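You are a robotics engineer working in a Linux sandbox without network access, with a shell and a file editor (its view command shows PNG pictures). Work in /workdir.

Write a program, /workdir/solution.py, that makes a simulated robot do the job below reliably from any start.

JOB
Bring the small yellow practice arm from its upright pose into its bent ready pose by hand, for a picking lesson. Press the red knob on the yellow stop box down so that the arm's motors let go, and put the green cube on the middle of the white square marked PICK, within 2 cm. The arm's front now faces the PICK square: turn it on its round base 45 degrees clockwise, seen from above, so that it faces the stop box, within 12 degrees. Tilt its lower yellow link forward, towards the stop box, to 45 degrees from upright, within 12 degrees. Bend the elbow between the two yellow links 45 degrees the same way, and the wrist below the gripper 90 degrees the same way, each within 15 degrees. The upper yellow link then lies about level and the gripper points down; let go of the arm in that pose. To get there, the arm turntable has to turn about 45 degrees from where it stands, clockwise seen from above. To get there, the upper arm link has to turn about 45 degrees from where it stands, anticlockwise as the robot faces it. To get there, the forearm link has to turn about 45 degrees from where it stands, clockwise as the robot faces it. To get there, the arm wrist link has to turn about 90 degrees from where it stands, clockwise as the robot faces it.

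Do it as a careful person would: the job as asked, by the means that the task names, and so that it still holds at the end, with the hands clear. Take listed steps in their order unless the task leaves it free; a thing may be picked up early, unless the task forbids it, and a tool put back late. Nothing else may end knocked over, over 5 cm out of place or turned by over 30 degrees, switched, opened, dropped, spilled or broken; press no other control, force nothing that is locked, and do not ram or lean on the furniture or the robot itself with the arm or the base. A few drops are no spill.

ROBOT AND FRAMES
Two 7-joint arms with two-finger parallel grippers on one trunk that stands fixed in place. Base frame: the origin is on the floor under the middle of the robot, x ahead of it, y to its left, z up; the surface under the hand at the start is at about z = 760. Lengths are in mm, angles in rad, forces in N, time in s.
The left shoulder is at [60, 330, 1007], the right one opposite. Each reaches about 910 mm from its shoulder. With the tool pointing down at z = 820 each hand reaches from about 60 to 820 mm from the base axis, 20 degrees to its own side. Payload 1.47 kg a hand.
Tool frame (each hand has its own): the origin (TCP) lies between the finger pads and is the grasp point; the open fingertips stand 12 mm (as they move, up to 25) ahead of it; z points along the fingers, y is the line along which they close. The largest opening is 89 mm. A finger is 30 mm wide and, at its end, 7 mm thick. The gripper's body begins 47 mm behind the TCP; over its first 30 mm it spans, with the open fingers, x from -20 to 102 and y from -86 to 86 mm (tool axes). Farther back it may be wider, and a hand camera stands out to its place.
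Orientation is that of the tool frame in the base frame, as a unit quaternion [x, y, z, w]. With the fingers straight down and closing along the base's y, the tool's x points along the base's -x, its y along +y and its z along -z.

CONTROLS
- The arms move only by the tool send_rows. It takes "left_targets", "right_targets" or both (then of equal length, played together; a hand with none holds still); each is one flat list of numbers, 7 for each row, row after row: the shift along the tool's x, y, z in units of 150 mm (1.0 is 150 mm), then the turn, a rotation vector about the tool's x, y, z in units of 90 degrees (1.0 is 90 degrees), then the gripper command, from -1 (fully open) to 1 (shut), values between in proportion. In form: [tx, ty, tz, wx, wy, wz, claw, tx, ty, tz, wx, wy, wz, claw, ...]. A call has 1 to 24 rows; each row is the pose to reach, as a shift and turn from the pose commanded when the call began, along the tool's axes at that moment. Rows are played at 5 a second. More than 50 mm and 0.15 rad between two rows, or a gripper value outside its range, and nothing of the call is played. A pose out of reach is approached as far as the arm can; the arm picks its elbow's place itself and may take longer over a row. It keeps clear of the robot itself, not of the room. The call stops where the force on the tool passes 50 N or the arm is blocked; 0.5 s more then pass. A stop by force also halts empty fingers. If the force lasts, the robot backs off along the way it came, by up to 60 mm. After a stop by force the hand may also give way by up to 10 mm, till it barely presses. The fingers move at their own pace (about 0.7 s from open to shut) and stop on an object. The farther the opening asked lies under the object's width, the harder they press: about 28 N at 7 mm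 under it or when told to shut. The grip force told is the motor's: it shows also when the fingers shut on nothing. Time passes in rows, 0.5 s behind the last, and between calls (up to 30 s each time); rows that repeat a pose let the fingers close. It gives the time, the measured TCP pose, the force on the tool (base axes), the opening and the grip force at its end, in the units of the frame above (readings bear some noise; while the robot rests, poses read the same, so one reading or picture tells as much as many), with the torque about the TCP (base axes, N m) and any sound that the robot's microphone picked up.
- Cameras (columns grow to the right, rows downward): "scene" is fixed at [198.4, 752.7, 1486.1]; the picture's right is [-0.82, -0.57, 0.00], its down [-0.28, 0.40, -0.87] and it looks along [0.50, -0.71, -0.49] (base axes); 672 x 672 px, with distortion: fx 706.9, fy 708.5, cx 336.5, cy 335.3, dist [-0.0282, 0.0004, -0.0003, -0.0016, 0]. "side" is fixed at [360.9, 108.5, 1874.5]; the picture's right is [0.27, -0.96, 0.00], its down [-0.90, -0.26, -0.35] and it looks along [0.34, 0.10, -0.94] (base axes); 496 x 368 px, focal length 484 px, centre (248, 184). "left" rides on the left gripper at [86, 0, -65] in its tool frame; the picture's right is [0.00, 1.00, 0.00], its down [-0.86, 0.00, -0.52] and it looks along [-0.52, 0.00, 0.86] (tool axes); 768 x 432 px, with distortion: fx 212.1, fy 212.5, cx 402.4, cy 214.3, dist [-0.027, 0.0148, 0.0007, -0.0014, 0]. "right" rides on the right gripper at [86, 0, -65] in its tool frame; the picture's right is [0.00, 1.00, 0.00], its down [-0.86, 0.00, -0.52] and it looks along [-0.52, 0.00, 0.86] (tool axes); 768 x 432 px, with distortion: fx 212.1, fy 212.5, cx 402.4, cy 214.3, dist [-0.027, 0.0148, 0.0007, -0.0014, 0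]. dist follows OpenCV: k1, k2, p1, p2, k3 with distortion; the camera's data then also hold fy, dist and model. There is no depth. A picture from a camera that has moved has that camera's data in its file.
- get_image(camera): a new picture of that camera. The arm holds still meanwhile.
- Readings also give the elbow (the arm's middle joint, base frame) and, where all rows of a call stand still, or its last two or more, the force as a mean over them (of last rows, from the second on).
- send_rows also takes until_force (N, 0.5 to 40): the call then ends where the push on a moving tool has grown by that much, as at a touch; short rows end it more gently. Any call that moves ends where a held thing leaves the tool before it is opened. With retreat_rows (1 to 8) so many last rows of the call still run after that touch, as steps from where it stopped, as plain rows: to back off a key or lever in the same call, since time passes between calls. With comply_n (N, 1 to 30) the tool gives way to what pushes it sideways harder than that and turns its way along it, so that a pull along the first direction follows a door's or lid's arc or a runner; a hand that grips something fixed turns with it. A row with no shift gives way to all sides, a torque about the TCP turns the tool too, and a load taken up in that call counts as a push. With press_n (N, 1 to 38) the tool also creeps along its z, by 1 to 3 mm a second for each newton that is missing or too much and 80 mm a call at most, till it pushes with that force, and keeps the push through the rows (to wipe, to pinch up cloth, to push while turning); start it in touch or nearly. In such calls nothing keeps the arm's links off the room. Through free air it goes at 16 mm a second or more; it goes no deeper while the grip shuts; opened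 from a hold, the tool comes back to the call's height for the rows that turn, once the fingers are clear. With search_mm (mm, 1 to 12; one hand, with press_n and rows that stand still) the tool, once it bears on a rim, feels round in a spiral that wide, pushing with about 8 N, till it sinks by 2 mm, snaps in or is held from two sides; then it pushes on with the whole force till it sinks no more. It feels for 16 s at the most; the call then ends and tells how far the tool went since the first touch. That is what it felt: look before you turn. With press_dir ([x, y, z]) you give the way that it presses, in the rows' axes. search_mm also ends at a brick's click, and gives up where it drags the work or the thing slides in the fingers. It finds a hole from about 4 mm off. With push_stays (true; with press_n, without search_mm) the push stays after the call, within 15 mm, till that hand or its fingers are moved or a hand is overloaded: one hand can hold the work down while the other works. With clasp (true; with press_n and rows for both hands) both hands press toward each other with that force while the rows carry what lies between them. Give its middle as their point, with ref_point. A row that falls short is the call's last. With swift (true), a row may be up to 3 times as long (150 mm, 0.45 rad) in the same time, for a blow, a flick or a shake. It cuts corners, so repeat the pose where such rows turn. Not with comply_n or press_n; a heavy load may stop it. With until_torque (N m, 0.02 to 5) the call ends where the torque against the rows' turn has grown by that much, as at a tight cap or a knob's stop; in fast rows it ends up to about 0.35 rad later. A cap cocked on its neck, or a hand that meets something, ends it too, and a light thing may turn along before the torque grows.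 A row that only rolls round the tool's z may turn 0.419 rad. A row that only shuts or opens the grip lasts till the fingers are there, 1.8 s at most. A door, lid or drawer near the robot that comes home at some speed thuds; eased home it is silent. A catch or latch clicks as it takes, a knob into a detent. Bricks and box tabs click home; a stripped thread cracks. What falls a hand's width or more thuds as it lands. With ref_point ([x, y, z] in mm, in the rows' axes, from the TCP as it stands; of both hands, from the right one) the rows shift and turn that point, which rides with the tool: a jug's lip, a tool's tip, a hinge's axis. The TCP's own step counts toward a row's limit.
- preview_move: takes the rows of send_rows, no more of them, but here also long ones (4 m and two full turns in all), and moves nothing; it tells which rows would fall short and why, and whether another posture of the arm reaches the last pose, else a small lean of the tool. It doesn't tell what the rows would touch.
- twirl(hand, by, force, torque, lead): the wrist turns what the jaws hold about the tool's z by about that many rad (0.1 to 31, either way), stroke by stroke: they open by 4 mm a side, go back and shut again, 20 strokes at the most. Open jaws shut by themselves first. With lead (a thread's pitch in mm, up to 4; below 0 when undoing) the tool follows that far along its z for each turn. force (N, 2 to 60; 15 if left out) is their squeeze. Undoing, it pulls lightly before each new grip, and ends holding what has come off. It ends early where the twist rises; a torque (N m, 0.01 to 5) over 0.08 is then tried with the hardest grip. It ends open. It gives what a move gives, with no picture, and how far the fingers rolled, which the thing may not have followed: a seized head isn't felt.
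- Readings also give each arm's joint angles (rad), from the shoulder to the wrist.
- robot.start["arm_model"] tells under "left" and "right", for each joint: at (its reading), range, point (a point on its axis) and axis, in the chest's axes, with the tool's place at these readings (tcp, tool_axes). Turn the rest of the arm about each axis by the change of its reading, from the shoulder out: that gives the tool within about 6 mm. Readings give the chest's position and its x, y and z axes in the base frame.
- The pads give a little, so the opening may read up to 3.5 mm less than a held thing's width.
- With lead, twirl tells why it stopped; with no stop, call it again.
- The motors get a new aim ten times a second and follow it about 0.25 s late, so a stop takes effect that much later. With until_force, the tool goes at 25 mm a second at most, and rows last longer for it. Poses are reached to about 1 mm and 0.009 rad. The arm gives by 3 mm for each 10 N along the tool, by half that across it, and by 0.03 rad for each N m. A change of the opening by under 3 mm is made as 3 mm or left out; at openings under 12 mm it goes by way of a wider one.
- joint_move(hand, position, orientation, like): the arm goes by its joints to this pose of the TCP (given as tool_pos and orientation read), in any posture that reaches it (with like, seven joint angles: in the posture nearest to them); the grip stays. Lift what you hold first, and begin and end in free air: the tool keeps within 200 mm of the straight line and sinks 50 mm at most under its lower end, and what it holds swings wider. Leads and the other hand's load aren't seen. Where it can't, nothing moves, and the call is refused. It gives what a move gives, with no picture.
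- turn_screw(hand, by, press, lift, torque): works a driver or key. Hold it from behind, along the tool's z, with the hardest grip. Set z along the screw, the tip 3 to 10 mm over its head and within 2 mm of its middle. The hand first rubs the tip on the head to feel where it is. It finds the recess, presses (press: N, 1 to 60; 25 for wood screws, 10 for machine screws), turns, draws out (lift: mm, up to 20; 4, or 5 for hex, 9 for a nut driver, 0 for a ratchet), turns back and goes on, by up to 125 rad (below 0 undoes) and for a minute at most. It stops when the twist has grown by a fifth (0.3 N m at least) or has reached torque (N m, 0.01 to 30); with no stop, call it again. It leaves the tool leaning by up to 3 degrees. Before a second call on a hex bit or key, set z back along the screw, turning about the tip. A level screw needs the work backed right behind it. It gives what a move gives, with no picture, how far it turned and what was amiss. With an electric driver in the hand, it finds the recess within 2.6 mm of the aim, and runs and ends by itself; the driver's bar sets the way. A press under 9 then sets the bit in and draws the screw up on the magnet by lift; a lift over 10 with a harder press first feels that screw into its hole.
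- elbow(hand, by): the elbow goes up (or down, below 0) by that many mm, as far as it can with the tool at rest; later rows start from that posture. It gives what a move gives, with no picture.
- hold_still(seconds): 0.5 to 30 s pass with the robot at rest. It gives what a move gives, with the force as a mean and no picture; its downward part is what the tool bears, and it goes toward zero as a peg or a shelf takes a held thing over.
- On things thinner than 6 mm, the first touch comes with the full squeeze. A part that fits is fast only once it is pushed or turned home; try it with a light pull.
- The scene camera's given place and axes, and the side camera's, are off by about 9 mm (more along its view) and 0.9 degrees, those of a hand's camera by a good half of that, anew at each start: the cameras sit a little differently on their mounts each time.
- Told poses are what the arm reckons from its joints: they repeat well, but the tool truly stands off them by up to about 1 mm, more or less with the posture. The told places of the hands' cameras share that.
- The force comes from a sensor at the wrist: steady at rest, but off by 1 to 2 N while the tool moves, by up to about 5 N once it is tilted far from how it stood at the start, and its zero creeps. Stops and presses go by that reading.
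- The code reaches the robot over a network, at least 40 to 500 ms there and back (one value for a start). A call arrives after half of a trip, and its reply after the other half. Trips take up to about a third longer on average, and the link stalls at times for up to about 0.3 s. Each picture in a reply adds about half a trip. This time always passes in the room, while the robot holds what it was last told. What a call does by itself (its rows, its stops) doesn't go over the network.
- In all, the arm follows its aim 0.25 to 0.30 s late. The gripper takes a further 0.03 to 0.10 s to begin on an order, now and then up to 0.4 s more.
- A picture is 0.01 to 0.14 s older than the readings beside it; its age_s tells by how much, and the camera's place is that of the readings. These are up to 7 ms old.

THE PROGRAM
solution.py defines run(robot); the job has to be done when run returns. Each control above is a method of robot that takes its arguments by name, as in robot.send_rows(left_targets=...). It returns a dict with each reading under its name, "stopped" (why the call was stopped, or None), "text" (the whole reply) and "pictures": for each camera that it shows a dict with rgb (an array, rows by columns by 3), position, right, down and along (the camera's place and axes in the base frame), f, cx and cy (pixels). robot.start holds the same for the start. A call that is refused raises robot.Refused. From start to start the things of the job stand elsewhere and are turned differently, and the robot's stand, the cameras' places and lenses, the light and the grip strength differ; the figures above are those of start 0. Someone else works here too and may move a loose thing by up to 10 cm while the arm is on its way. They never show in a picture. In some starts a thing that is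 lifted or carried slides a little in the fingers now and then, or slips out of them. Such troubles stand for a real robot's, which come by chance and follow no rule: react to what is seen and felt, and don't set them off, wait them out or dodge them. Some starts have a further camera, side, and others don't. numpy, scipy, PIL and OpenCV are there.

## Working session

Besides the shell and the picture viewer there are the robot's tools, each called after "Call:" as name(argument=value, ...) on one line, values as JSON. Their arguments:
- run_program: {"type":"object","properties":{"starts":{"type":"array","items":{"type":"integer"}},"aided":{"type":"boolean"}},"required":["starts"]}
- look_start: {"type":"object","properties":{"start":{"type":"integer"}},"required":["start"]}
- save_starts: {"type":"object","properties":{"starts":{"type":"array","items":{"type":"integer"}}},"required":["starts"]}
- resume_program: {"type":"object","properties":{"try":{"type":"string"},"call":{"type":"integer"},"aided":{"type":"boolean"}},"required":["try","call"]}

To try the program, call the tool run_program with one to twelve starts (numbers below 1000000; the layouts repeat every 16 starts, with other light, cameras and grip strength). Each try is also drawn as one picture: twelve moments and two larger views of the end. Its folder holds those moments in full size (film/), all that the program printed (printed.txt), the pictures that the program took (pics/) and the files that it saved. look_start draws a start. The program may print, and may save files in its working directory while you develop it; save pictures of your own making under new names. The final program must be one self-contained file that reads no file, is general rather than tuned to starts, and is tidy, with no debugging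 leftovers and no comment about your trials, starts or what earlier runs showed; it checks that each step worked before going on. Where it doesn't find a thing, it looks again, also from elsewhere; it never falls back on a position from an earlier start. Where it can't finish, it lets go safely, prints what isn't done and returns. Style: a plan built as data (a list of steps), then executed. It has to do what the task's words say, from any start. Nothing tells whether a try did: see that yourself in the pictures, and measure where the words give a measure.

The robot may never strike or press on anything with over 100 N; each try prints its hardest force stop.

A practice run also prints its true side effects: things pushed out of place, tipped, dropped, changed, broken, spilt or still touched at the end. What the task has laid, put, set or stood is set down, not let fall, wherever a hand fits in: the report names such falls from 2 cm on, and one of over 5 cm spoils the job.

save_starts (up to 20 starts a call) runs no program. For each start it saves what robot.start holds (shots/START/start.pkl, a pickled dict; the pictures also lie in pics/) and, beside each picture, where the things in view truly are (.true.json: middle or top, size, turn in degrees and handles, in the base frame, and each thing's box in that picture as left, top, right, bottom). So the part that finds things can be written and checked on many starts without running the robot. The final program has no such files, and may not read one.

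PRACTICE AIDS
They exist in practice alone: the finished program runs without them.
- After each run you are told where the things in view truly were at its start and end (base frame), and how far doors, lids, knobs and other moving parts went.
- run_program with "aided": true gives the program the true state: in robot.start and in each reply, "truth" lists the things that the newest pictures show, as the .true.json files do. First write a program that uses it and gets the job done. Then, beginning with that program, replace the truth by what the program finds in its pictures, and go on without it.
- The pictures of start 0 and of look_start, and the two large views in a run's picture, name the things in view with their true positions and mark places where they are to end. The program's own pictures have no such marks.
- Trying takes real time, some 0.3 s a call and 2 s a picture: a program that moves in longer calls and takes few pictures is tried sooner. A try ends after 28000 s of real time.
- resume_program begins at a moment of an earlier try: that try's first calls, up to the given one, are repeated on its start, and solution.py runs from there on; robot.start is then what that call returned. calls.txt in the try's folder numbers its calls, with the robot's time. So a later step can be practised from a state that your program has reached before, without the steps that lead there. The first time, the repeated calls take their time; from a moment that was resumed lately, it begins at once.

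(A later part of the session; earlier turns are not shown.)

```bash
cd /workdir; cat dev/p0*.py dev/p5*.py dev/p6*.py
```

```text
"""Stop the practice arm, put the green cube on PICK, and bend the arm into its ready pose.

Lengths are in mm and positions in the robot's base frame; angles are in degrees unless
they are robot joint angles (rad).
"""
from collections import namedtuple
from contextlib import suppress
from itertools import product

import cv2
import numpy as np
from scipy.spatial.transform import Rotation

TABLE = 760.0
UP = np.array([0.0, 0.0, 1.0])


class Failure(Exception):
    """A step cannot be carried on as planned."""


# ---------------------------------------------------------------- geometry

def unit(v):
    v = np.asarray(v, float)
    return v / np.linalg.norm(v)


def turn(axis, radians):
    x, y, z = unit(axis)
    k = np.array([[0, -z, y], [z, 0, -x], [-y, x, 0]])
    return np.eye(3) + np.sin(radians) * k + (1 - np.cos(radians)) * k @ k


def angle_about(axis, a, b):
    """The turn about the unit axis, in rad, that takes a towards b."""
    return np.arctan2(axis @ np.cross(a, b), a @ b - (a @ axis) * (b @ axis))


def direction(heading, elevation=0.0):
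    h, e = np.radians([heading, elevation])
    return np.array([np.cos(h) * np.cos(e), np.sin(h) * np.cos(e), np.sin(e)])


def bearing(origin, target):
    return np.degrees(np.arctan2(target[1] - origin[1], target[0] - origin[0]))


def wrap(degrees, period=360.0):
    return (degrees + period / 2) % period - period / 2


def at_height(xy, z):
    return np.array([xy[0], xy[1], z], float)


def apart(a, b):
    """Distance seen from above."""
    return float(np.hypot(a[0] - b[0], a[1] - b[1]))


def box(xs, ys, zs):
    return np.array(list(product(xs, ys, zs)), float)


def tool_axes(fingers, camera_side):
    z = unit(fingers)
    x = unit(camera_side - z * (camera_side @ z))
    return np.column_stack([x, np.cross(z, x), z])


class Pose(namedtuple("Pose", "p axes")):
    def back(self, distance):
        return Pose(self.p - distance * self.axes[:, 2], self.axes)

    def raised(self, distance):
        return Pose(self.p + distance * UP, self.axes)

    def turn_to(self, other):
        return Rotation.from_matrix(self.axes.T @ other.axes).as_rotvec()

    def gap(self, other):
        """How far apart two poses are, a radian counting as 100 mm."""
        return np.hypot(np.linalg.norm(other.p - self.p), 100 * np.linalg.norm(self.turn_to(other)))


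def from_above(point, heading, lean):
    """Fingers down, leaning out along the heading, with the camera on the far side."""
    return Pose(point, tool_axes(direction(heading, lean - 90), direction(heading)))


def climb(score, start, steps, halvings):
    """Pattern search for the best score; a step of 0 leaves that value fixed."""
    x, steps = np.array(start, float), np.array(steps, float)
    moves = [m for m in np.diag(steps) if m.any()]
    pairs = [a + sign * b for i, a in enumerate(moves) for b in moves[:i] for sign in (1, -1)]
    best, scale = score(x), 1.0
    for _ in range(halvings + 1):
        for _ in range(25):
            before = best
            for group in (moves, pairs):
                for move, sign in product(group, (1, -1)):
                    value = score(x + sign * scale * move)
                    if value > best:
                        x, best = x + sign * scale * move, value
                if best > before:
                    break
            if best == before:
                break
        scale /= 2
    return x, best

# ---------------------------------------------------------------- the robot's arms

class Kinematics:
    """One robot arm: a ball shoulder, an elbow, and a wrist whose last axis stands off the other two."""

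    def __init__(self, start, side):
        model = start["arm_model"][side]
        chest, origin = np.array(start["chest axes"]).T, np.array(start["chest position"])
        self.limits = np.array(model["range"]) + (0.1, -0.1)
        self.points = np.array(model["point"]) @ chest.T + origin
        self.axes = np.array([unit(chest @ axis) for axis in model["axis"]])
        self.tool = Pose(chest @ model["tcp"] + origin,
                         Rotation.from_matrix(chest @ np.array(model["tool_axes"]).T).as_matrix())
        for i in reversed(range(7)):
            back, pivot = turn(self.axes[i], -model["at"][i]), self.points[i].copy()
            self.points[i:] = (self.points[i:] - pivot) @ back.T + pivot
            self.axes[i:] = self.axes[i:] @ back.T
            self.tool = Pose(back @ (self.tool.p - pivot) + pivot, back @ self.tool.axes)

    def pose(self, angles):
        place, axes = self.tool
        for i in reversed(range(7)):
            swing = turn(self.axes[i], angles[i])
            place, axes = swing @ (place - self.points[i]) + self.points[i], swing @ axes
        return Pose(place, axes)

    def halts(self, start, end, splits=3):
        """Postures between two others that keep the tool near the straight line as it goes by the joints."""
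        middle, goal = (start + end) / 2, (self.pose(start).p + self.pose(end).p) / 2
        if not splits or np.linalg.norm(self.pose(middle).p - goal) < 30 and abs(end - start).max() < 1.4:
            return []
        for _ in range(10):
            place = self.pose(middle).p
            slopes = np.array([self.pose(middle + nudge).p - place for nudge in np.eye(7) / 1000]).T * 1000
            middle = np.clip(middle + 0.7 * np.linalg.pinv(slopes) @ (goal - place), *self.limits.T)
        return [*self.halts(start, middle, splits - 1), middle, *self.halts(middle, end, splits - 1)]

    def postures(self, pose, last):
        """The joint angles that reach the pose with the last joint at the given angle."""
        axes, points = self.axes, self.points
        upper, fore = points[3] - points[0], points[4] - points[3]
        flange = pose.axes @ self.tool.axes.T
        wrist = flange @ turn(axes[6], -last)
        span = pose.p + flange @ (points[6] - self.tool.p) + wrist @ (points[5] - points[6]) - points[0]
        bend = (span @ span - upper @ upper - fore @ fore) / (2 * np.linalg.norm(upper) * np.linalg.norm(fore))
        if abs(bend) > 1:
            return
        q4 = angle_about(axes[3], fore, upper) + np.arccos(bend)
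        elbow = turn(axes[3], q4)
        line, unturned = unit(span), unit(upper + elbow @ fore)
        aimed = turn(np.cross(unturned, line), np.arccos(np.clip(unturned @ line, -1, 1)))
        fifth, sixth = aimed @ elbow @ axes[4], wrist @ axes[5]
        fixed = (fifth @ line) * (sixth @ line)
        cosine, sine = fifth @ sixth - fixed, np.cross(line, fifth) @ sixth
        if np.hypot(cosine, sine) < abs(fixed):
            return
        for swivel, lift in product((1, -1), repeat=2):
            shoulder = turn(line, np.arctan2(sine, cosine) + swivel * np.arccos(-fixed / np.hypot(cosine, sine))) @ aimed
            q2 = lift * np.arccos(np.clip(axes[2] @ shoulder @ axes[2], -1, 1))
            q1 = angle_about(axes[0], turn(axes[1], q2) @ axes[2], shoulder @ axes[2])
            q3 = angle_about(axes[2], axes[3], (turn(axes[0], q1) @ turn(axes[1], q2)).T @ shoulder @ axes[3])
            rest = (shoulder @ elbow).T @ wrist
            q5 = angle_about(axes[4], axes[5], rest @ axes[5])
            q6 = angle_about(axes[5], axes[4], turn(axes[4], -q5) @ rest @ axes[4])
            yield np.array([q1, q2, q3, q4, q5, q6, last])

    def nearest(self, pose, like):
        """The posture for the pose that is nearest to the given one; None if there is none near it."""
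        found = [q for last in like[6] + np.arange(-1.5, 1.51, 0.06) for q in self.postures(pose, last)
                 if np.all((q > self.limits[:, 0]) & (q < self.limits[:, 1]) & (abs(q - like) < 1.6))]
        return min(found, key=lambda q: np.linalg.norm(q - like), default=None)
OPEN, SHUT = 89.0, 0.0
REST_HEADINGS = {"left": 18, "right": -40}


class Hand:
    """One hand: its readings, the pose last commanded (aim), its camera and its ways of moving."""

    def __init__(self, robot, side):
        self.robot, self.side = robot, side
        self.outward = 1 if side == "left" else -1
        self.kinematics = Kinematics(robot.start, side)
        self.shoulder = self.kinematics.points[0]
        self.read(robot.start)
        self.aim, self.claw = self.pose, -1.0
        heading = REST_HEADINGS[side]
        self.rest_pose = from_above(self.shoulder + 500 * direction(heading) + 110 * UP, heading, 20)
        self.pointing_down = False
        self.gains = colour_gains(robot.start["pictures"][side])
        self.finger_views, self.mount = [], np.zeros(3)
        camera = View(robot.start["pictures"][side], self.gains)
        self.in_camera = Pose(camera.axes @ (self.pose.p - camera.position), camera.axes @ self.pose.axes)
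        self.first_view = self.view(robot.start)

    def read(self, reply):
        self.pose = Pose(np.array(reply[f"{self.side}_tool_pos"], float),
                         Rotation.from_quat(reply[f"{self.side}_orientation"]).as_matrix())
        self.opening = reply[f"{self.side}_grip_width"]
        self.angles = np.array(reply[f"{self.side}_joint angles"], float)

    def view(self, reply):
        """The reply's picture. The first few that show the open fingers also place the camera."""
        view = View(reply["pictures"][self.side], self.gains)
        view.tool = Pose(view.position + self.in_camera.p @ view.axes, view.axes.T @ self.in_camera.axes)
        view.opening = self.opening
        view.position += view.tool.axes @ self.mount
        if self.opening > OPEN - 2 and len(self.finger_views) < 3:
            self.finger_views.append(view)
            error = mount_error(self.finger_views)
            self.mount += error
            for earlier in self.finger_views:
                earlier.position += earlier.tool.axes @ error
        for solid in finger_solids(self.opening):
            view.blank(view.tool.p + solid @ view.tool.axes.T)
        return view

    def look(self):
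        return self.view(self.robot.get_image(camera=self.side))

    def play(self, poses, step=40.0, **options):
        """Go through the poses, at most a step a row. Returns whether something stopped the hand."""
        rows = []
        for start, end in zip([self.aim] + poses, poses):
            swing = start.turn_to(end)
            count = int(max(np.linalg.norm(end.p - start.p) / step, np.linalg.norm(swing) / 0.13)) + 1
            rows += [Pose(start.p + part * (end.p - start.p), start.axes @ Rotation.from_rotvec(part * swing).as_matrix())
                     for part in np.arange(1, count + 1) / count]
        for first in range(0, len(rows), 24):
            batch = rows[first:first + 24]
            targets = [float(number) for row in batch for number in
                       (*(row.p - self.aim.p) @ self.aim.axes / 150, *self.aim.turn_to(row) / (np.pi / 2), self.claw)]
            reply = self.robot.send_rows(**{f"{self.side}_targets": targets}, **options)
            self.read(reply)
            self.aim = self.pose if reply["stopped"] or "out of reach" in reply["text"] else batch[-1]
            if reply["stopped"]:
                return True
        return False

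    def move(self, *poses, step=40.0):
        """A move through free air, which has to arrive."""
        for attempt in range(3):
            if len(poses) == 1 and max(self.pose.gap(poses[0]), self.aim.gap(poses[0])) < 2.5:
                return
            if attempt:
                self.aim = self.pose
            if self.play(list(poses), step):
                raise Failure(f"the {self.side} hand was stopped on its way")
            poses = poses[-1:]
        if self.pose.gap(poses[-1]) > 8:
            raise Failure(f"the {self.side} hand cannot reach far enough")

    def feel(self, pose, force, step=5.0):
        """Go slowly towards the pose. Returns whether the hand touched something on the way."""
        return self.play([pose], step, until_force=force)

    def set_opening(self, opening):
        self.claw = 1 - 2 * opening / OPEN
        self.play([self.aim])

    def relax(self):
        """Take the load off a held thing by aiming at where the hand is."""
        self.play([self.pose])

    def posture(self, pose, like=None):
        """Joint angles for the pose near the given ones, else with the elbow up and the fingers down."""
        if like is None:
            reach = bearing(self.shoulder, pose.p)
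            twist = wrap(reach - bearing((0, 0), pose.axes[:, 0]))
            first, last = -self.outward * np.radians([reach, twist])
            like = (first, 0.4, 0, 1.7, 0, 0.7, last)
        return self.kinematics.nearest(pose, np.array(like))

    def by_joints(self, pose, angles):
        self.read(self.robot.joint_move(hand=self.side, position=pose.p.tolist(), like=angles.tolist(),
                                        orientation=Rotation.from_matrix(pose.axes).as_quat().tolist()))
        self.aim, self.pointing_down = pose, False
        if self.pose.gap(pose) > 8:
            raise Failure(f"the {self.side} arm did not get into its posture")

    def swing(self, pose, like=None):
        """Change to another posture, from free air to free air."""
        angles = self.posture(pose, like)
        if angles is None:
            raise Failure(f"the {self.side} arm has no posture for the place")
        for halt in self.kinematics.halts(self.angles, angles):
            with suppress(self.robot.Refused):
                self.by_joints(self.kinematics.pose(halt), halt)
        self.by_joints(pose, angles)
        self.pointing_down = like is None

    def rest(self):
        if not self.pointing_down:
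            self.swing(self.rest_pose)
        elif self.aim.gap(self.rest_pose) > 10:
            self.move(self.aim.raised(max(0, TABLE + 200 - self.aim.p[2])), self.rest_pose)

    def hover(self, pose):
        if not self.pointing_down:
            self.rest()
        self.move(pose)

    def above(self, place, height, lean):
        """A pose over the place that leans away from this hand's shoulder."""
        return from_above(at_height(place, height), bearing(self.shoulder, place), lean)
```

```bash
cd /workdir; cat dev/p7*.py dev/p8*.py dev/p9*.py
```

```text
# ---------------------------------------------------------------- the steps

class Job:
    """The hands, and what is known so far of the things on the bench."""

    def __init__(self, robot):
        self.robot = robot
        self.left, self.right = self.hands = Hand(robot, "left"), Hand(robot, "right")
        self.fixed_cameras = [name for name in robot.start["pictures"] if name not in ("left", "right")]
        self.overview = ([hand.first_view for hand in self.hands]
                         + [self.fixed_view(robot.start, name) for name in self.fixed_cameras])
        self.knob = self.cube = self.pick = self.arm = None
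        self.arm_views = []
        self.busy = None

    @staticmethod
    def fixed_view(reply, name):
        return View(reply["pictures"][name], colour_gains(reply["pictures"][name]))

    def other(self, hand):
        return self.right if hand is self.left else self.left

    def take(self, hand):
        """The hand, with the other one out of its way."""
        self.other(hand).rest()
        self.busy = hand
        return hand


LOOKOUTS = [((420, -80, 110), -10, 40), ((340, -40, 170), -25, 10), ((380, 60, 150), -35, 45)]


def search(job, name, votes, places=BENCH):
    """Find a thing anywhere on the bench, looking again from elsewhere while it isn't clearly seen."""
    for lookout in [None] + LOOKOUTS:
        if lookout:
            (ahead, aside, up), heading, lean = lookout
            for hand in job.hands:
                hand.rest()
            job.overview = [job.fixed_view(job.robot.get_image(camera=camera), camera) for camera in job.fixed_cameras]
            for hand in job.hands:
                hand.hover(from_above(hand.shoulder + (ahead, hand.outward * aside, up), hand.outward * heading, lean))
                job.overview.append(hand.look())
        tally = votes(job.overview, places) + np.zeros(len(places))
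        if tally.max() > 1.5:
            return places[np.argmax(tally)]
    raise Failure(f"{name} is nowhere to be seen")


def spot(view, votes, near, reach):
    """Where a close view shows a thing that should be near a place; None if it doesn't."""
    around = np.arange(-reach, reach + 1, 4.0)
    places = at_height(near, 0) + box(around, around, [0])
    tally = votes([view], places)
    return places[np.argmax(tally), :2] if tally.max() > 0.5 else None


def survey(job):
    job.knob = search(job, "the stop knob", knob_votes)
    foot = search(job, "the practice arm", arm_votes)
    bearings = np.degrees(np.arctan2(*(BENCH - foot)[:, 1::-1].T))
    in_front = (abs(wrap(bearings - bearing(foot, job.knob) - 45)) < 18) & (np.linalg.norm(BENCH - foot, axis=1) > 120)
    job.pick = search(job, "the PICK square", sticker_votes, BENCH[in_front])
    job.cube = search(job, "the green cube", cube_votes)
    job.arm = np.array([*foot[:2], bearing(foot, job.pick), 0, 0, 0])


FINGERTIP = 25.0


def touch_knob(hand, top):
    """Come down lightly on the knob. Returns whether it was there."""
    return hand.feel(top.raised(8), 4) or hand.feel(top.raised(-12), 3, step=1.5)


def push_knob(hand, top):
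    """Push a little deeper each time till the knob snaps in. Returns whether it then stays down."""
    if not touch_knob(hand, top):
        return False
    touch = hand.pose
    sunk = max(touch.p[2], top.p[2]) - 4
    for depth in range(4, 18):
        if hand.pose.p[2] < sunk or hand.play([touch.raised(-depth)], step=0.6):
            break
    hand.move(top.raised(8), step=10)
    return touch_knob(hand, top) and hand.pose.p[2] < sunk


def press_knob(job):
    height = KNOB_TOP + FINGERTIP
    for _ in range(4):
        hand = job.take(job.left)
        hand.hover(hand.above(job.knob, height + 90, 0))
        view = hand.look()
        near = spot(view, knob_votes, job.knob, 120)
        if near is None:
            job.overview = []
            job.knob = search(job, "the stop knob", knob_votes)
            continue
        job.knob = fit([view], knob_shape, [near], (2, 2))[0]
        top = hand.above(job.knob, height, 0)
        hand.set_opening(SHUT)
        hand.move(top.raised(30))
        stayed_down = push_knob(hand, top)
        hand.move(top.raised(90))
        hand.set_opening(OPEN)
        if stayed_down:
            return
    raise Failure("the knob does not stay down")


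LEAN = 20
CUBE_OPENING = 46.0
CARRY_HEIGHT = 38.0
PAD_HEIGHT = TABLE + 15
PAD = 19.0
FINGER_ROOM = box((-14, 0, 14), (-42, -35, -28, -21, 21, 28, 35, 42), (TABLE + 8, TABLE + 22))


def cube_grasp(place, heading):
    """The fingers round a cube at the place, their tips just clear of the bench."""
    return from_above(at_height(place, PAD_HEIGHT), heading, LEAN).back(PAD)


def see_cube(job, view, reach):
    near = spot(view, cube_votes, job.cube, reach)
    if near is not None:
        job.cube = fit([view], cube_shape, [(*near, yaw) for yaw in range(0, 90, 15)], (2, 2, 6))[0]
    return near is not None


def clear_of_arm(job, pose):
    """Whether the open hand and its camera keep off the practice arm."""
    pivots, links, _ = skeleton(job.arm)
    line = [at_height(job.arm, TABLE), *pivots, pivots[-1] + 50 * links[-1]]
    arm = np.vstack([np.linspace(a, b, 8) for a, b in zip(line, line[1:])])
    body = np.vstack([box((0,), (-70, 70), (-50, -100)), box((0, 100), (0,), (-65,)), box((0,), (0,), (0, -150, -220))])
    return np.linalg.norm((pose.p + body @ pose.axes.T)[:, None] - arm, axis=2).min() > 70


def choose_heading(job, hand, view, tried):
    """The way to take the cube that the hand reaches, with the most room for its fingers."""
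    def cost(heading):
        crowding = share(view, "obstacle", at_height(job.cube, 0)[None], FINGER_ROOM @ turn(UP, np.radians(heading)).T)
        repeats = sum(apart(place, job.cube) < 5 and abs(wrap(heading - other, 180)) < 20 for place, other in tried)
        return 12 * crowding[0] + repeats + abs(heading - outward) / 180

    outward = bearing(hand.shoulder, job.cube)
    nearest = outward + wrap(job.cube[2] - outward, 90)
    for heading in sorted(nearest + np.array([0, -90, 90]), key=cost):
        grasp = cube_grasp(job.cube, heading)
        if abs(heading - outward) < 100 and all(clear_of_arm(job, pose) and hand.posture(pose) is not None
                                                for pose in (grasp, grasp.raised(80))):
            return heading
    return None


def holds_cube(hand):
    return CUBE - 5 < hand.opening < CUBE + 11


def set_down(hand):
    """Lower the cube, if it is in the hand, till it stands; let go."""
    if holds_cube(hand):
        hand.feel(hand.aim.raised(PAD_HEIGHT - 3 - hand.aim.back(-PAD).p[2]), 3, step=3)
    hand.set_opening(CUBE_OPENING + 8)


def carry_cube(job, hand, heading):
    """One try at taking the cube to PICK. It is carried low, in case it slips."""
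    grasp = cube_grasp(job.cube, heading)
    target = cube_grasp(job.pick, bearing(hand.shoulder, job.pick))
    hand.set_opening(CUBE_OPENING)
    hand.move(grasp.raised(45))
    if not hand.feel(grasp, 4):
        hand.set_opening(SHUT)
        try:
            if holds_cube(hand) and not hand.play([grasp.raised(CARRY_HEIGHT)], step=10):
                hand.play([target.raised(CARRY_HEIGHT)], step=18)
        finally:
            set_down(hand)
    job.cube = hand.pose.back(-PAD).p
    hand.move(hand.aim.raised(80))
    hand.set_opening(OPEN)


def put_cube(job):
    """Take the cube to PICK till a look from above shows it on the middle."""
    hand, tried = None, []
    for _ in range(12):
        hand = job.take(hand or min(job.hands, key=lambda each: abs(apart(each.shoulder, job.cube) - 570)))
        hand.hover(hand.above(job.cube, PAD_HEIGHT, LEAN).back(150))
        view = hand.look()
        if not see_cube(job, view, 160):
            hand, job.overview = None, []
            job.cube = search(job, "the green cube", cube_votes)
            continue
        if apart(job.cube, job.pick) < 9:
            return
        heading = choose_heading(job, hand, view, tried)
        if heading is None:
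            hand = job.other(hand)
            continue
        expected = job.cube
        hand.move(cube_grasp(job.cube, heading).raised(80))
        if see_cube(job, hand.look(), 120) and apart(job.cube, expected) < 8:
            tried.append((job.cube, heading))
            carry_cube(job, hand, heading + wrap(job.cube[2] - heading, 90))
    raise Failure("the cube would not go on the PICK square")


def measure_pick(job):
    hand = job.take(job.left)
    for distance in (150, 230):
        hand.hover(hand.above(job.pick, PAD_HEIGHT, LEAN).back(distance))
        view = hand.look()
        near = spot(view, sticker_votes, job.pick, 48)
        if near is not None:
            job.pick = fit([view], sticker_shape, [(*near, yaw) for yaw in range(0, 90, 15)], (2, 2, 6))[0]
            return
    raise Failure("the PICK square does not show from close by")
# ---------------------------------------------------------------- moving the practice arm

ANGLES = (FACING, TILT, ELBOW, WRIST)
READY = np.array([0, 0, -45, 45, 45, 90])
TOLERANCES = {FACING: 12, TILT: 12, ELBOW: 15, WRIST: 15}
JOINT_NAMES = {FACING: "turntable", TILT: "lower link", ELBOW: "elbow", WRIST: "wrist"}


def pinch(arm, radius, depth, pitch, camera_side):
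    """From the front, with a finger on each side plate of the lower link."""
    pivots, links, hinge = skeleton(arm)
    pads = pivots[0] + radius * links[0] + depth * np.cross(links[0], hinge)
    return Pose(pads, tool_axes(direction(arm[FACING] + 180, -pitch), camera_side)).back(13)


def straddle(arm, link, radius, short):
    """From the side, with a finger before and behind the link and the camera towards its pivot."""
    pivots, links, hinge = skeleton(arm)
    return Pose(pivots[link] + radius * links[link], tool_axes(hinge, -links[link])).back(short)


# A place to stop at, measured from the grip's pose, and the practice arm's values to see from there.
Station = namedtuple("Station", "back aside up seen", defaults=[()])

# pose: the hand on the link, for a state of the practice arm. width: the link between the fingers.
# posture: the robot's joints at the first station of the way in, or None to keep the posture.
# limits: the error allowed in each joint that the grip sets. slack: the share of a move lost in the pads.
# by_feel: while the link stays in the fingers, the hand's pose tells its angle better than a picture does.
Grip = namedtuple("Grip", "pose opening width posture way_in way_out limits slack by_feel", defaults=[0, False])

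TURNING = Grip(pose=lambda arm: pinch(arm, 115, 7, 17, UP), opening=OPEN, width=59,
               posture=(1.5, 0.6, -1.1, 2.25, 0.45, -0.5, 0.25),
               way_in=[Station(220, -70, 30, (X, Y)), Station(110, 0, 0, (X, Y))],
               way_out=[Station(120, 0, 0, (FACING,)), Station(170, 110, 40)],
               limits={FACING: 7}, slack=0.02, by_feel=True)
TILTING = Grip(pose=lambda arm: pinch(arm, 130, 5, 8 - arm[TILT] / 4, -UP), opening=OPEN, width=59,
               posture=(0.8, 0.6, -0.8, 1.8, 2.4, 0.9, 1.0),
               way_in=[Station(170, 110, 40), Station(110, 0, 0)],
               way_out=[Station(85, 0, 0), Station(85, 170, 0, (TILT,)), Station(100, 260, 170)],
               limits={FACING: 8, TILT: 7}, slack=0.04, by_feel=True)
BENDING = Grip(pose=lambda arm: straddle(arm, 1, 85, 8), opening=70, width=33.5,
               posture=(1.2, 0.8, -0.6, 1.3, -1.1, 1.4, -0.2),
               way_in=[Station(0, 180, 80, (FACING, TILT, ELBOW)), Station(0, 120, 0, (FACING, TILT, ELBOW))],
               way_out=[Station(0, 130, 0, ANGLES)],
               limits={FACING: 8, TILT: 8, ELBOW: 8})
FOLDING = Grip(pose=lambda arm: straddle(arm, 2, 42, 20), opening=70, width=24,
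               posture=None,
               way_in=[Station(0, 120, 0, ANGLES)],
               way_out=[Station(0, 140, 0, ANGLES)],
               limits={WRIST: 9})


def misses(job):
    """What each of the practice arm's values lacks to the ready pose."""
    lack = wrap(READY - job.arm)
    lack[[X, Y, FACING]] = 0, 0, wrap(bearing(job.arm, job.pick) + READY[FACING] - job.arm[FACING])
    return lack


def pose_at(grip, arm, station):
    pose = grip.pose(arm)
    level = direction(bearing((0, 0), pose.axes[:, 2]))
    return Pose(pose.p - station.back * level - station.aside * skeleton(arm)[2] + station.up * UP, pose.axes)


def see_arm(job, hand, seen, guesses=()):
    """Look, and fit the practice arm to all looks since it was last touched."""
    if not seen:
        return
    if X in seen:
        reach = np.arange(-48, 49, 8)
        guesses = [job.arm + (dx, dy, 0, 0, 0, 0) for dx, dy in product(reach, reach)]
    elif len(seen) > 1:
        guesses = [*guesses, *(job.arm + by * np.eye(6)[value] for value in seen for by in (-20, -10, 10, 20))]
    job.arm_views.append(hand.look())
    steps = [size * (value in seen) for value, size in enumerate((3, 3, 4, 3, 4, 8))]
    job.arm, agreement = fit(job.arm_views, arm_shape, [job.arm, *guesses], steps)
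    if X in seen:
        job.arm[FACING] = bearing(job.arm, job.pick)
    if agreement < 500:
        raise Failure("the practice arm does not show where it should be")


def come_to(job, hand, grip):
    if grip.posture:
        job.arm_views = []
        hand.swing(pose_at(grip, job.arm, grip.way_in[0]), grip.posture)
    for station in grip.way_in:
        hand.move(pose_at(grip, job.arm, station))
        see_arm(job, hand, station.seen)


def holds_link(hand, grip):
    return abs(hand.opening - grip.width) < 5


def lead(hand, grip, start, change):
    """Lead the link along its arc, going on by as much as the hand lags. Returns whether it is still held."""
    arc = [grip.pose(start + percent / 100 * (1 + grip.slack) * change) for percent in range(131)]
    told = 0
    for _ in range(3):
        done = int(np.argmin([hand.pose.gap(pose) for pose in arc]))
        end = min(told + 100 - done, 130)
        if end < told + 2 or not holds_link(hand, grip):
            break
        if hand.play(arc[end:told:-3][::-1], until_force=35):
            return False
        told = end
    return holds_link(hand, grip)


def move_link(job, hand, grip, change):
    """Take hold, lead the link, let go, and find out where it has stayed."""
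    start = left_at = job.arm
    outcomes = [start + part * change for part in np.linspace(0, 1.2, 49)]
    job.arm_views, led = [], False
    hand.set_opening(grip.opening)
    hand.move(pose_at(grip, start, grip.way_in[-1]))
    if not hand.feel(grip.pose(start), 6):
        try:
            hand.set_opening(SHUT)
            led = lead(hand, grip, start, change)
        finally:
            hand.relax()
            hand.set_opening(grip.opening)
        job.arm = left_at = min(outcomes, key=lambda arm: hand.pose.gap(grip.pose(arm)))
    hand.move(hand.aim.back(70), step=20)
    for station in grip.way_out:
        hand.move(pose_at(grip, left_at, station))
        if not (led and grip.by_feel):
            see_arm(job, hand, station.seen, outcomes)


def set_joints(job, grip):
    """Move the grip's joints till they are found within its limits."""
    hand = job.take(job.left)
    come_to(job, hand, grip)
    for attempt in range(3):
        lack = misses(job)
        excess = abs(lack) / [grip.limits.get(value, np.inf) for value in range(6)]
        if excess.max() < 1:
            return
        if attempt:
            hand.move(*[pose_at(grip, job.arm, station) for station in grip.way_out[::-1]])
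        move_link(job, hand, grip, lack * (excess > 0.4))
    if any(abs(misses(job)[value]) > TOLERANCES[value] for value in grip.limits):
        raise Failure("the link does not stay where it is led")


def joints_off(job, margin):
    """Back away, see the whole practice arm, and name the joints that are not well within tolerance."""
    hand = job.left
    place = pose_at(FOLDING, job.arm, Station(0, 230, 70)).p
    hand.move(Pose(place, tool_axes(direction(job.arm[FACING] - 90, -15), UP)))
    hand.set_opening(OPEN)
    see_arm(job, hand, ANGLES)
    return [JOINT_NAMES[value] for value in ANGLES if abs(misses(job)[value]) > TOLERANCES[value] - margin]


def check_pose(job):
    if joints_off(job, 3):
        for grip in (BENDING, FOLDING):
            set_joints(job, grip)
        off = joints_off(job, 0)
        if off:
            raise Failure("out of pose: " + ", ".join(off))


def check_cube(job):
    if not see_cube(job, job.left.look(), 60) or apart(job.cube, job.pick) > 15:
        job.left.move(Pose(pose_at(FOLDING, job.arm, Station(0, 300, 220)).p, job.left.aim.axes))
        put_cube(job)
        for hand in job.hands:
            hand.rest()
# ---------------------------------------------------------------- the plan

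Step = namedtuple("Step", "task action arguments", defaults=[()])

PLAN = [
    Step("find the things on the bench", survey),
    Step("press the stop knob", press_knob),
    Step("measure the PICK square", measure_pick),
    Step("put the green cube on PICK", put_cube),
    Step("turn the practice arm to face the stop box", set_joints, (TURNING,)),
    Step("tilt the lower link", set_joints, (TILTING,)),
    Step("bend the elbow", set_joints, (BENDING,)),
    Step("bend the wrist", set_joints, (FOLDING,)),
    Step("check the pose with the hands clear", check_pose),
    Step("check that the cube is still on PICK", check_cube),
]


def withdraw(job):
    """Draw the working hand back if it is near things; the steps have set down and let go of what it held."""
    hand = job.busy
    if hand and (hand.pose.p[2] < KNOB_TOP + 60 or not clear_of_arm(job, hand.pose)):
        with suppress(job.robot.Refused):
            hand.relax()
            hand.feel(hand.aim.back(70), 10)


def run(robot):
    job = Job(robot)
    for number, step in enumerate(PLAN):
        try:
            step.action(job, *step.arguments)
        except (Failure, robot.Refused) as trouble:
            print(f"Stopped: {trouble}.")
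            print("Not done: " + "; ".join(later.task for later in PLAN[number:]) + ".")
            withdraw(job)
            return
        print(f"Done: {step.task}.")
```

```bash
cd /workdir; ls runs/018_start859 runs/018_start859/film runs/018_start859/pics | head -80; cat runs/018_start859/printed.txt; tail -8 runs/018_start859/calls.txt; cat dev/dbg.py; cat dev/lg.py; grep -n "#94\|#93" runs/018_start859/log.txt
```

```text
runs/018_start859:
calls.txt
film
film.png
log.pkl
log.txt
pics
printed.txt
solution.py

runs/018_start859/film:
00_0s.png
01_11s.png
02_28s.png
03_41s.png
04_59s.png
05_74s.png
06_90s.png
07_103s.png
08_124s.png
09_140s.png
10_166s.png
11_181s.png

runs/018_start859/pics:
000_left.json
000_left.png
000_right.json
000_right.png
000_scene.json
000_scene.png
000_side.json
000_side.png
010_left.json
010_left.png
028_left.json
028_left.png
032_right.json
032_right.png
035_right.json
035_right.png
050_right.json
050_right.png
057_left.json
057_left.png
059_left.json
059_left.png
105_left.json
105_left.png
107_left.json
107_left.png
Stopped: the left hand was stopped on its way.
Not done: bend the elbow; bend the wrist; check the pose with the hands clear; check that the cube is still on PICK.
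89 165.8 s send_rows
90 171.3 s send_rows
91 174.1 s send_rows
92 174.9 s send_rows
93 176.2 s send_rows
94 178.3 s send_rows
95 179.2 s send_rows
96 180.7 s send_rows


# ======== development wrapper
import pickle, time, traceback
np.set_printoptions(precision=1, suppress=True, linewidth=200)
_run, _fit = run, fit
LOG, MOVES, TXT = [], [], []
_print = print
def say(*a): TXT.append(' '.join(str(x) for x in a))
def print(*a):
    say(*a)
    if not str(a[0]).startswith('Done'): _print(*a)
def S(v, n): return ','.join(f'{x:.{n}f}' for x in v)


class Spy:
    def __init__(s, robot):
        s._r = robot; s.start = robot.start; s.Refused = robot.Refused; s.n = 0; s.truth = {}; s.w = {}
        s.note(robot.start)

    def note(s, r):
        for t in r.get('truth', []):
            if t['name'] == 'test cube' and s.truth.get('test cube') and False: continue
            s.truth[t['name']] = t

    def __getattr__(s, name):
        f = getattr(s._r, name)
        def call(**kw):
            s.n += 1
            r = f(**kw); s.note(r)
            h = 'left' if 'left_targets' in kw or kw.get('hand') == 'left' or kw.get('camera') == 'left' else 'right'
            if name == 'get_image':
                T = {t['name']: t for t in r.get('truth', [])}
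                say(f"  #{s.n} look {kw['camera']}", [t['now'] for k, t in T.items() if 'now' in t and 'jaw' not in k and 'tare' not in k and 'key' not in k],
                      [t['centre'][:2] + [t['yaw']] for t in r.get('truth', []) if t['name'] == 'test cube'][:1])
                LOG.append(dict(n=s.n, opening=s.w.get(kw['camera'], 88.9), cam=kw['camera'], reply={k: v for k, v in r.items() if k != 'text'}))
            else:
                rows = len(kw.get(h + '_targets', [])) // 7
                extra = [l for l in r['text'].split('\n') if not any(l.startswith(p) for p in ('time_s', 'left_', 'right_', 'chest', 'truth', 'left joints allow', 'right joints allow', 'stops so', 'stopped in'))]
                s.w[h] = r[h + '_grip_width']; MOVES.append(dict(n=s.n, name=name, h=h, kw=kw, r={k: v for k, v in r.items() if k not in ('pictures', 'truth')}))
                say(f"  #{s.n} {name[:5]}{rows:2d} {h[0]} t={r['time_s']} p={S(r[h + '_tool_pos'], 0)} F={S(r[h + '_wrist_force'], 0)} w={r[h + '_grip_width']} q={S(r[h + '_joint angles'], 1)} e={S(r[h + '_elbow'], 0)} {(r['stopped'] or '')[:70]} {' | '.join(extra)[:200]}")
            return r
        return call


def fit(views, shape, guesses, steps):
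    x, sc = _fit(views, shape, guesses, steps)
    say('    FIT', shape.__name__, len(views), x, round(sc))
    if LOG: LOG[-1].setdefault('fits', []).append((shape.__name__, x, sc, [v.position.copy() for v in views]))
    return x, sc


def run(robot):
    try:
        _run(Spy(robot))
    except Exception:
        print(traceback.format_exc())
    finally:
        pickle.dump(dict(start={k: v for k, v in robot.start.items()}, log=LOG, moves=MOVES), open('log.pkl', 'wb'))
        open('log.txt', 'w').write('\n'.join(TXT) + '\n')
from off import *
class FakeRobot: pass
def load(run):
    """views of a run, with truth of arm"""
    d=pickle.load(open(f'/workdir/runs/{run}/log.pkl','rb'));r=FakeRobot();r.start=d['start']
    H={h:Hand(r,h) for h in('left','right')};out={}
    for e in d['log']:
        if e['cam'] not in H: continue
        h=H[e['cam']];h.opening=e.get('opening',88.9);v=h.view(e['reply']);v.rgb=e['reply']['pictures'][e['cam']]['rgb'];v.fits=e.get('fits',[]);v.n=e['n']
        v.T={t['name']:t for t in e['reply'].get('truth',[])};v.cam=e['cam'];out[e['n']]=v
    last={t['name']:t for t in d['start'].get('truth',[])}
    for n,v in out.items():
        last.update(v.T)
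        if 'arm turntable' in last:
            c=last['arm turntable']['centre'];g=lambda k:last[k]['now'] if k in last else 0
            v.arm=np.array([c[0],c[1],180+g('arm turntable'),g('upper arm link'),g('forearm link'),g('arm wrist link')])
    return out,H,d
def draw(v,solids,col,img=None,k=2):
    img=cv2.resize(v.rgb,None,fx=k,fy=k,interpolation=cv2.INTER_CUBIC) if img is None else img
    for c,colour in solids:
        if colour is None: continue
        h=cv2.convexHull(np.int32(((v.project(c)+.5)*k-.5)*16));cv2.polylines(img,[h],True,col,1,cv2.LINE_AA,4)
    return img
def crop(v,img,arm,k=2,W=500,H=760):
    P=np.vstack([c for c,_ in arm_shape(arm,v)]);uv=v.project(P);uv=uv[(uv>-500).all(1)];c=((np.clip(uv.min(0),0,[768,432])+np.clip(uv.max(0),0,[768,432]))/2*k).astype(int)
    big=cv2.copyMakeBorder(img,H,H,W,W,cv2.BORDER_CONSTANT)
    return big[c[1]+H-H//2:c[1]+H+H//2,c[0]+W-W//2:c[0]+W+W//2]
108:  #93 send_ 1 l t=176.2 p=765,220,983 F=-0,5,4 w=69.2 q=0.9,0.8,-0.6,1.5,-1.5,1.0,0.7 e=237,160,1175  
109:  #94 send_ 4 l t=178.3 p=725,198,966 F=0,3,-8 w=70.0 q=0.9,0.9,-0.6,1.4,-1.3,1.3,0.7 e=235,139,1154 stopped in row 4 (left hand): the force on the tool passed its limit a 
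```

```bash
cd /workdir; for d in runs/018_*; do echo $d; awk '/Done: tilt/{f=1} f' $d/log.txt | grep -A8 -m1 "w=3[23]\." | cut -c1-130 | tail -7; done
```

```text
runs/018_start196
  #87 send_10 l t=157.7 p=756,110,976 F=-6,3,1 w=33.7 q=1.0,1.1,-0.7,1.2,-1.1,1.1,0.6 e=230,112,1118  
  #88 send_ 1 l t=158.6 p=756,111,976 F=0,0,0 w=34.0 q=1.0,1.1,-0.7,1.2,-1.1,1.1,0.6 e=230,112,1117  
  #89 send_ 1 l t=159.9 p=756,111,976 F=-0,-0,0 w=69.6 q=1.0,1.0,-0.7,1.2,-1.1,1.1,0.6 e=230,112,1119  
  #90 send_ 4 l t=161.3 p=707,61,975 F=-0,0,0 w=69.6 q=1.1,1.0,-0.7,1.3,-1.1,1.2,0.6 e=201,96,1126  
  #91 send_ 2 l t=162.4 p=666,16,976 F=0,0,0 w=69.6 q=1.2,1.0,-0.7,1.3,-1.1,1.3,0.5 e=181,85,1126  
  #92 look left [] []
    FIT arm_shape 1 [ 901.1  -20.6 -223.8   48.4   41.6    4. ] 8197
runs/018_start200
  #91 send_10 l t=176.1 p=755,208,980 F=-2,-1,0 w=33.6 q=1.1,1.0,-1.0,1.5,-1.2,0.9,0.7 e=212,113,1142  
  #92 send_ 1 l t=177.0 p=755,208,980 F=1,-2,0 w=33.6 q=1.1,1.0,-1.0,1.5,-1.2,0.9,0.7 e=212,112,1141  
  #93 send_ 1 l t=178.3 p=755,208,980 F=1,-3,0 w=69.6 q=1.1,1.0,-1.0,1.5,-1.2,0.9,0.7 e=212,113,1142  
  #94 send_ 4 l t=179.9 p=706,158,979 F=1,-2,0 w=69.6 q=1.3,0.9,-0.9,1.6,-1.1,1.0,0.7 e=176,100,1156  
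  #95 send_ 2 l t=181.0 p=666,114,980 F=2,-2,-0 w=69.6 q=1.4,0.9,-0.9,1.7,-1.1,1.1,0.7 e=148,94,1165  
  #96 look left [] []
    FIT arm_shape 1 [ 899.6   78.9 -224.    47.6   41.6    4. ] 8263
runs/018_start231
  #91 send_10 l t=174.3 p=760,113,979 F=-3,1,1 w=33.5 q=1.0,1.0,-0.7,1.3,-1.2,1.1,0.6 e=230,115,1124  
  #92 send_ 1 l t=175.2 p=760,113,979 F=-2,2,1 w=34.0 q=1.0,1.0,-0.7,1.3,-1.2,1.1,0.6 e=230,114,1123  
  #93 send_ 1 l t=176.5 p=760,113,980 F=0,0,-0 w=69.7 q=1.0,1.0,-0.7,1.3,-1.2,1.1,0.6 e=230,115,1124  
  #94 send_ 4 l t=178.1 p=710,64,979 F=0,0,0 w=69.7 q=1.1,1.0,-0.7,1.3,-1.2,1.2,0.6 e=200,99,1133  
  #95 send_ 2 l t=179.1 p=668,22,981 F=1,0,-0 w=69.7 q=1.2,1.0,-0.6,1.3,-1.1,1.3,0.5 e=178,90,1137  
  #96 look left [] []
    FIT arm_shape 1 [ 901.   -19.5 -225.6   47.2   41.     7. ] 7535
runs/018_start318
  #92 send_10 l t=193.0 p=759,110,981 F=-6,3,2 w=33.5 q=1.1,1.1,-0.9,1.3,-1.0,1.0,0.5 e=221,102,1111  
  #93 send_ 1 l t=194.1 p=759,110,981 F=0,0,1 w=33.5 q=1.1,1.1,-0.9,1.3,-1.0,1.0,0.5 e=220,101,1110  
  #94 send_ 1 l t=195.7 p=759,110,981 F=0,-0,0 w=69.5 q=1.1,1.1,-0.9,1.3,-1.0,1.0,0.5 e=220,101,1110  
  #95 send_ 4 l t=197.4 p=709,61,979 F=0,0,0 w=69.5 q=1.2,1.1,-0.8,1.3,-1.0,1.1,0.5 e=189,86,1118  
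  #96 send_ 2 l t=198.9 p=668,18,981 F=0,-0,1 w=69.5 q=1.3,1.0,-0.8,1.3,-1.0,1.2,0.5 e=166,77,1123  
  #97 look left [] []
    FIT arm_shape 1 [ 900.   -20.9 -225.3   46.1   43.6    3. ] 8757
runs/018_start405
  #91 send_10 l t=166.8 p=758,163,981 F=-6,2,-2 w=33.6 q=1.0,1.0,-0.8,1.4,-1.2,1.0,0.6 e=223,122,1143  
  #92 send_ 1 l t=167.7 p=758,163,981 F=-3,1,-2 w=34.0 q=1.0,1.0,-0.8,1.4,-1.2,1.0,0.6 e=223,121,1143  
  #93 send_ 1 l t=168.9 p=758,162,981 F=-3,0,-2 w=69.7 q=1.0,1.0,-0.8,1.4,-1.2,1.0,0.6 e=223,122,1144  
  #94 send_ 4 l t=170.3 p=709,114,979 F=-3,1,-2 w=69.7 q=1.2,0.9,-0.7,1.5,-1.2,1.1,0.6 e=191,108,1156  
  #95 send_ 2 l t=171.4 p=667,70,982 F=-3,0,-3 w=69.7 q=1.3,0.9,-0.7,1.5,-1.2,1.2,0.6 e=168,100,1162  
  #96 look left [] []
    FIT arm_shape 1 [ 900.1   31.9 -225.2   46.1   43.     3. ] 9081
runs/018_start520
  #94 send_10 l t=171.4 p=758,210,979 F=-3,2,2 w=33.6 q=1.1,1.0,-0.9,1.5,-1.2,0.9,0.7 e=217,119,1146  
  #95 send_ 1 l t=172.3 p=758,210,979 F=-0,1,1 w=34.0 q=1.1,1.0,-0.9,1.5,-1.2,0.9,0.7 e=217,118,1146  
  #96 send_ 1 l t=173.3 p=758,210,979 F=0,0,1 w=69.5 q=1.1,1.0,-0.9,1.5,-1.2,0.9,0.7 e=217,118,1146  
  #97 send_ 4 l t=174.8 p=709,161,978 F=0,1,1 w=69.5 q=1.2,0.9,-0.9,1.6,-1.2,1.0,0.7 e=181,105,1160  
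  #98 send_ 2 l t=175.9 p=668,117,978 F=0,1,1 w=69.5 q=1.4,0.9,-0.9,1.7,-1.1,1.1,0.7 e=152,96,1167  
  #99 look left [] []
    FIT arm_shape 1 [ 901.8   80.4 -224.5   46.9   42.6    5. ] 8373
runs/018_start644
  #89 send_10 l t=189.4 p=758,112,979 F=-2,2,0 w=33.7 q=1.0,1.0,-0.7,1.3,-1.2,1.1,0.6 e=232,117,1123  
  #90 send_ 1 l t=190.6 p=758,112,979 F=0,1,0 w=33.7 q=1.0,1.0,-0.7,1.3,-1.2,1.1,0.6 e=232,117,1123  
  #91 send_ 1 l t=192.1 p=758,112,979 F=0,-0,0 w=70.4 q=1.0,1.0,-0.7,1.3,-1.2,1.1,0.6 e=232,117,1123  
  #92 send_ 4 l t=193.9 p=708,62,978 F=0,-0,0 w=70.4 q=1.1,1.0,-0.6,1.3,-1.2,1.2,0.6 e=203,100,1131  
  #93 send_ 2 l t=195.4 p=667,18,979 F=0,-0,0 w=70.4 q=1.2,1.0,-0.6,1.3,-1.1,1.3,0.6 e=183,90,1133  
  #94 look left [] []
    FIT arm_shape 1 [ 900.9  -19.5 -224.9   47.2   42.     3. ] 7607
runs/018_start777
  #89 send_10 l t=151.6 p=760,263,981 F=-3,2,1 w=33.6 q=1.0,0.8,-0.8,1.6,-1.5,0.9,0.8 e=227,149,1174  
  #90 send_ 1 l t=152.4 p=761,263,981 F=-1,2,0 w=34.0 q=1.0,0.8,-0.8,1.6,-1.5,0.9,0.8 e=227,149,1173  
  #91 send_ 1 l t=153.4 p=761,263,981 F=0,0,0 w=69.5 q=1.0,0.8,-0.8,1.6,-1.5,0.9,0.8 e=227,150,1175  
  #92 send_ 4 l t=155.0 p=711,214,980 F=0,-0,1 w=69.5 q=1.1,0.8,-0.8,1.8,-1.4,1.0,0.8 e=192,138,1193  
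  #93 send_ 2 l t=156.1 p=669,170,981 F=-0,0,0 w=69.5 q=1.2,0.7,-0.8,1.8,-1.4,1.1,0.8 e=165,135,1206  
  #94 look left [] []
    FIT arm_shape 1 [ 900.8  130.2 -225.1   46.1   42.     4. ] 8704
runs/018_start859
  #91 send_10 l t=174.1 p=764,214,980 F=-5,3,3 w=32.0 q=0.9,0.8,-0.6,1.5,-1.5,1.0,0.8 e=236,159,1175  
  #92 send_ 1 l t=174.9 p=764,214,979 F=-1,0,0 w=32.0 q=0.9,0.8,-0.6,1.5,-1.5,1.0,0.8 e=236,159,1175  
  #93 send_ 1 l t=176.2 p=765,220,983 F=-0,5,4 w=69.2 q=0.9,0.8,-0.6,1.5,-1.5,1.0,0.7 e=237,160,1175  
  #94 send_ 4 l t=178.3 p=725,198,966 F=0,3,-8 w=70.0 q=0.9,0.9,-0.6,1.4,-1.3,1.3,0.7 e=235,139,1154 stopped in row 4 (left hand):
Stopped: the left hand was stopped on its way.
Not done: bend the elbow; bend the wrist; check the pose with the hands clear; check that the cube is still on PICK.
  #95 send_ 1 l t=179.2 p=725,198,965 F=-0,3,-5 w=69.5 q=0.9,0.9,-0.6,1.4,-1.3,1.3,0.7 e=235,140,1154  
runs/018_start961
  #89 send_10 l t=181.2 p=757,208,978 F=-3,2,1 w=33.9 q=0.8,0.8,-0.5,1.5,-1.5,1.1,0.8 e=243,169,1178  
  #90 send_ 1 l t=182.2 p=757,208,977 F=-1,2,0 w=33.9 q=0.8,0.8,-0.5,1.5,-1.5,1.1,0.8 e=243,169,1178  
  #91 send_ 1 l t=183.6 p=758,207,978 F=1,-0,-2 w=69.6 q=0.8,0.8,-0.5,1.5,-1.5,1.1,0.8 e=243,169,1178  
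  #92 send_ 4 l t=185.2 p=707,158,977 F=1,-0,-2 w=69.6 q=0.9,0.7,-0.4,1.6,-1.5,1.3,0.8 e=215,156,1192  
  #93 send_ 2 l t=186.3 p=667,114,978 F=1,-0,-1 w=69.6 q=1.0,0.7,-0.4,1.6,-1.4,1.4,0.8 e=196,146,1198  
  #94 look left [] []
    FIT arm_shape 1 [901.2  77.5 135.4  48.4  40.7   6. ] 7422
```

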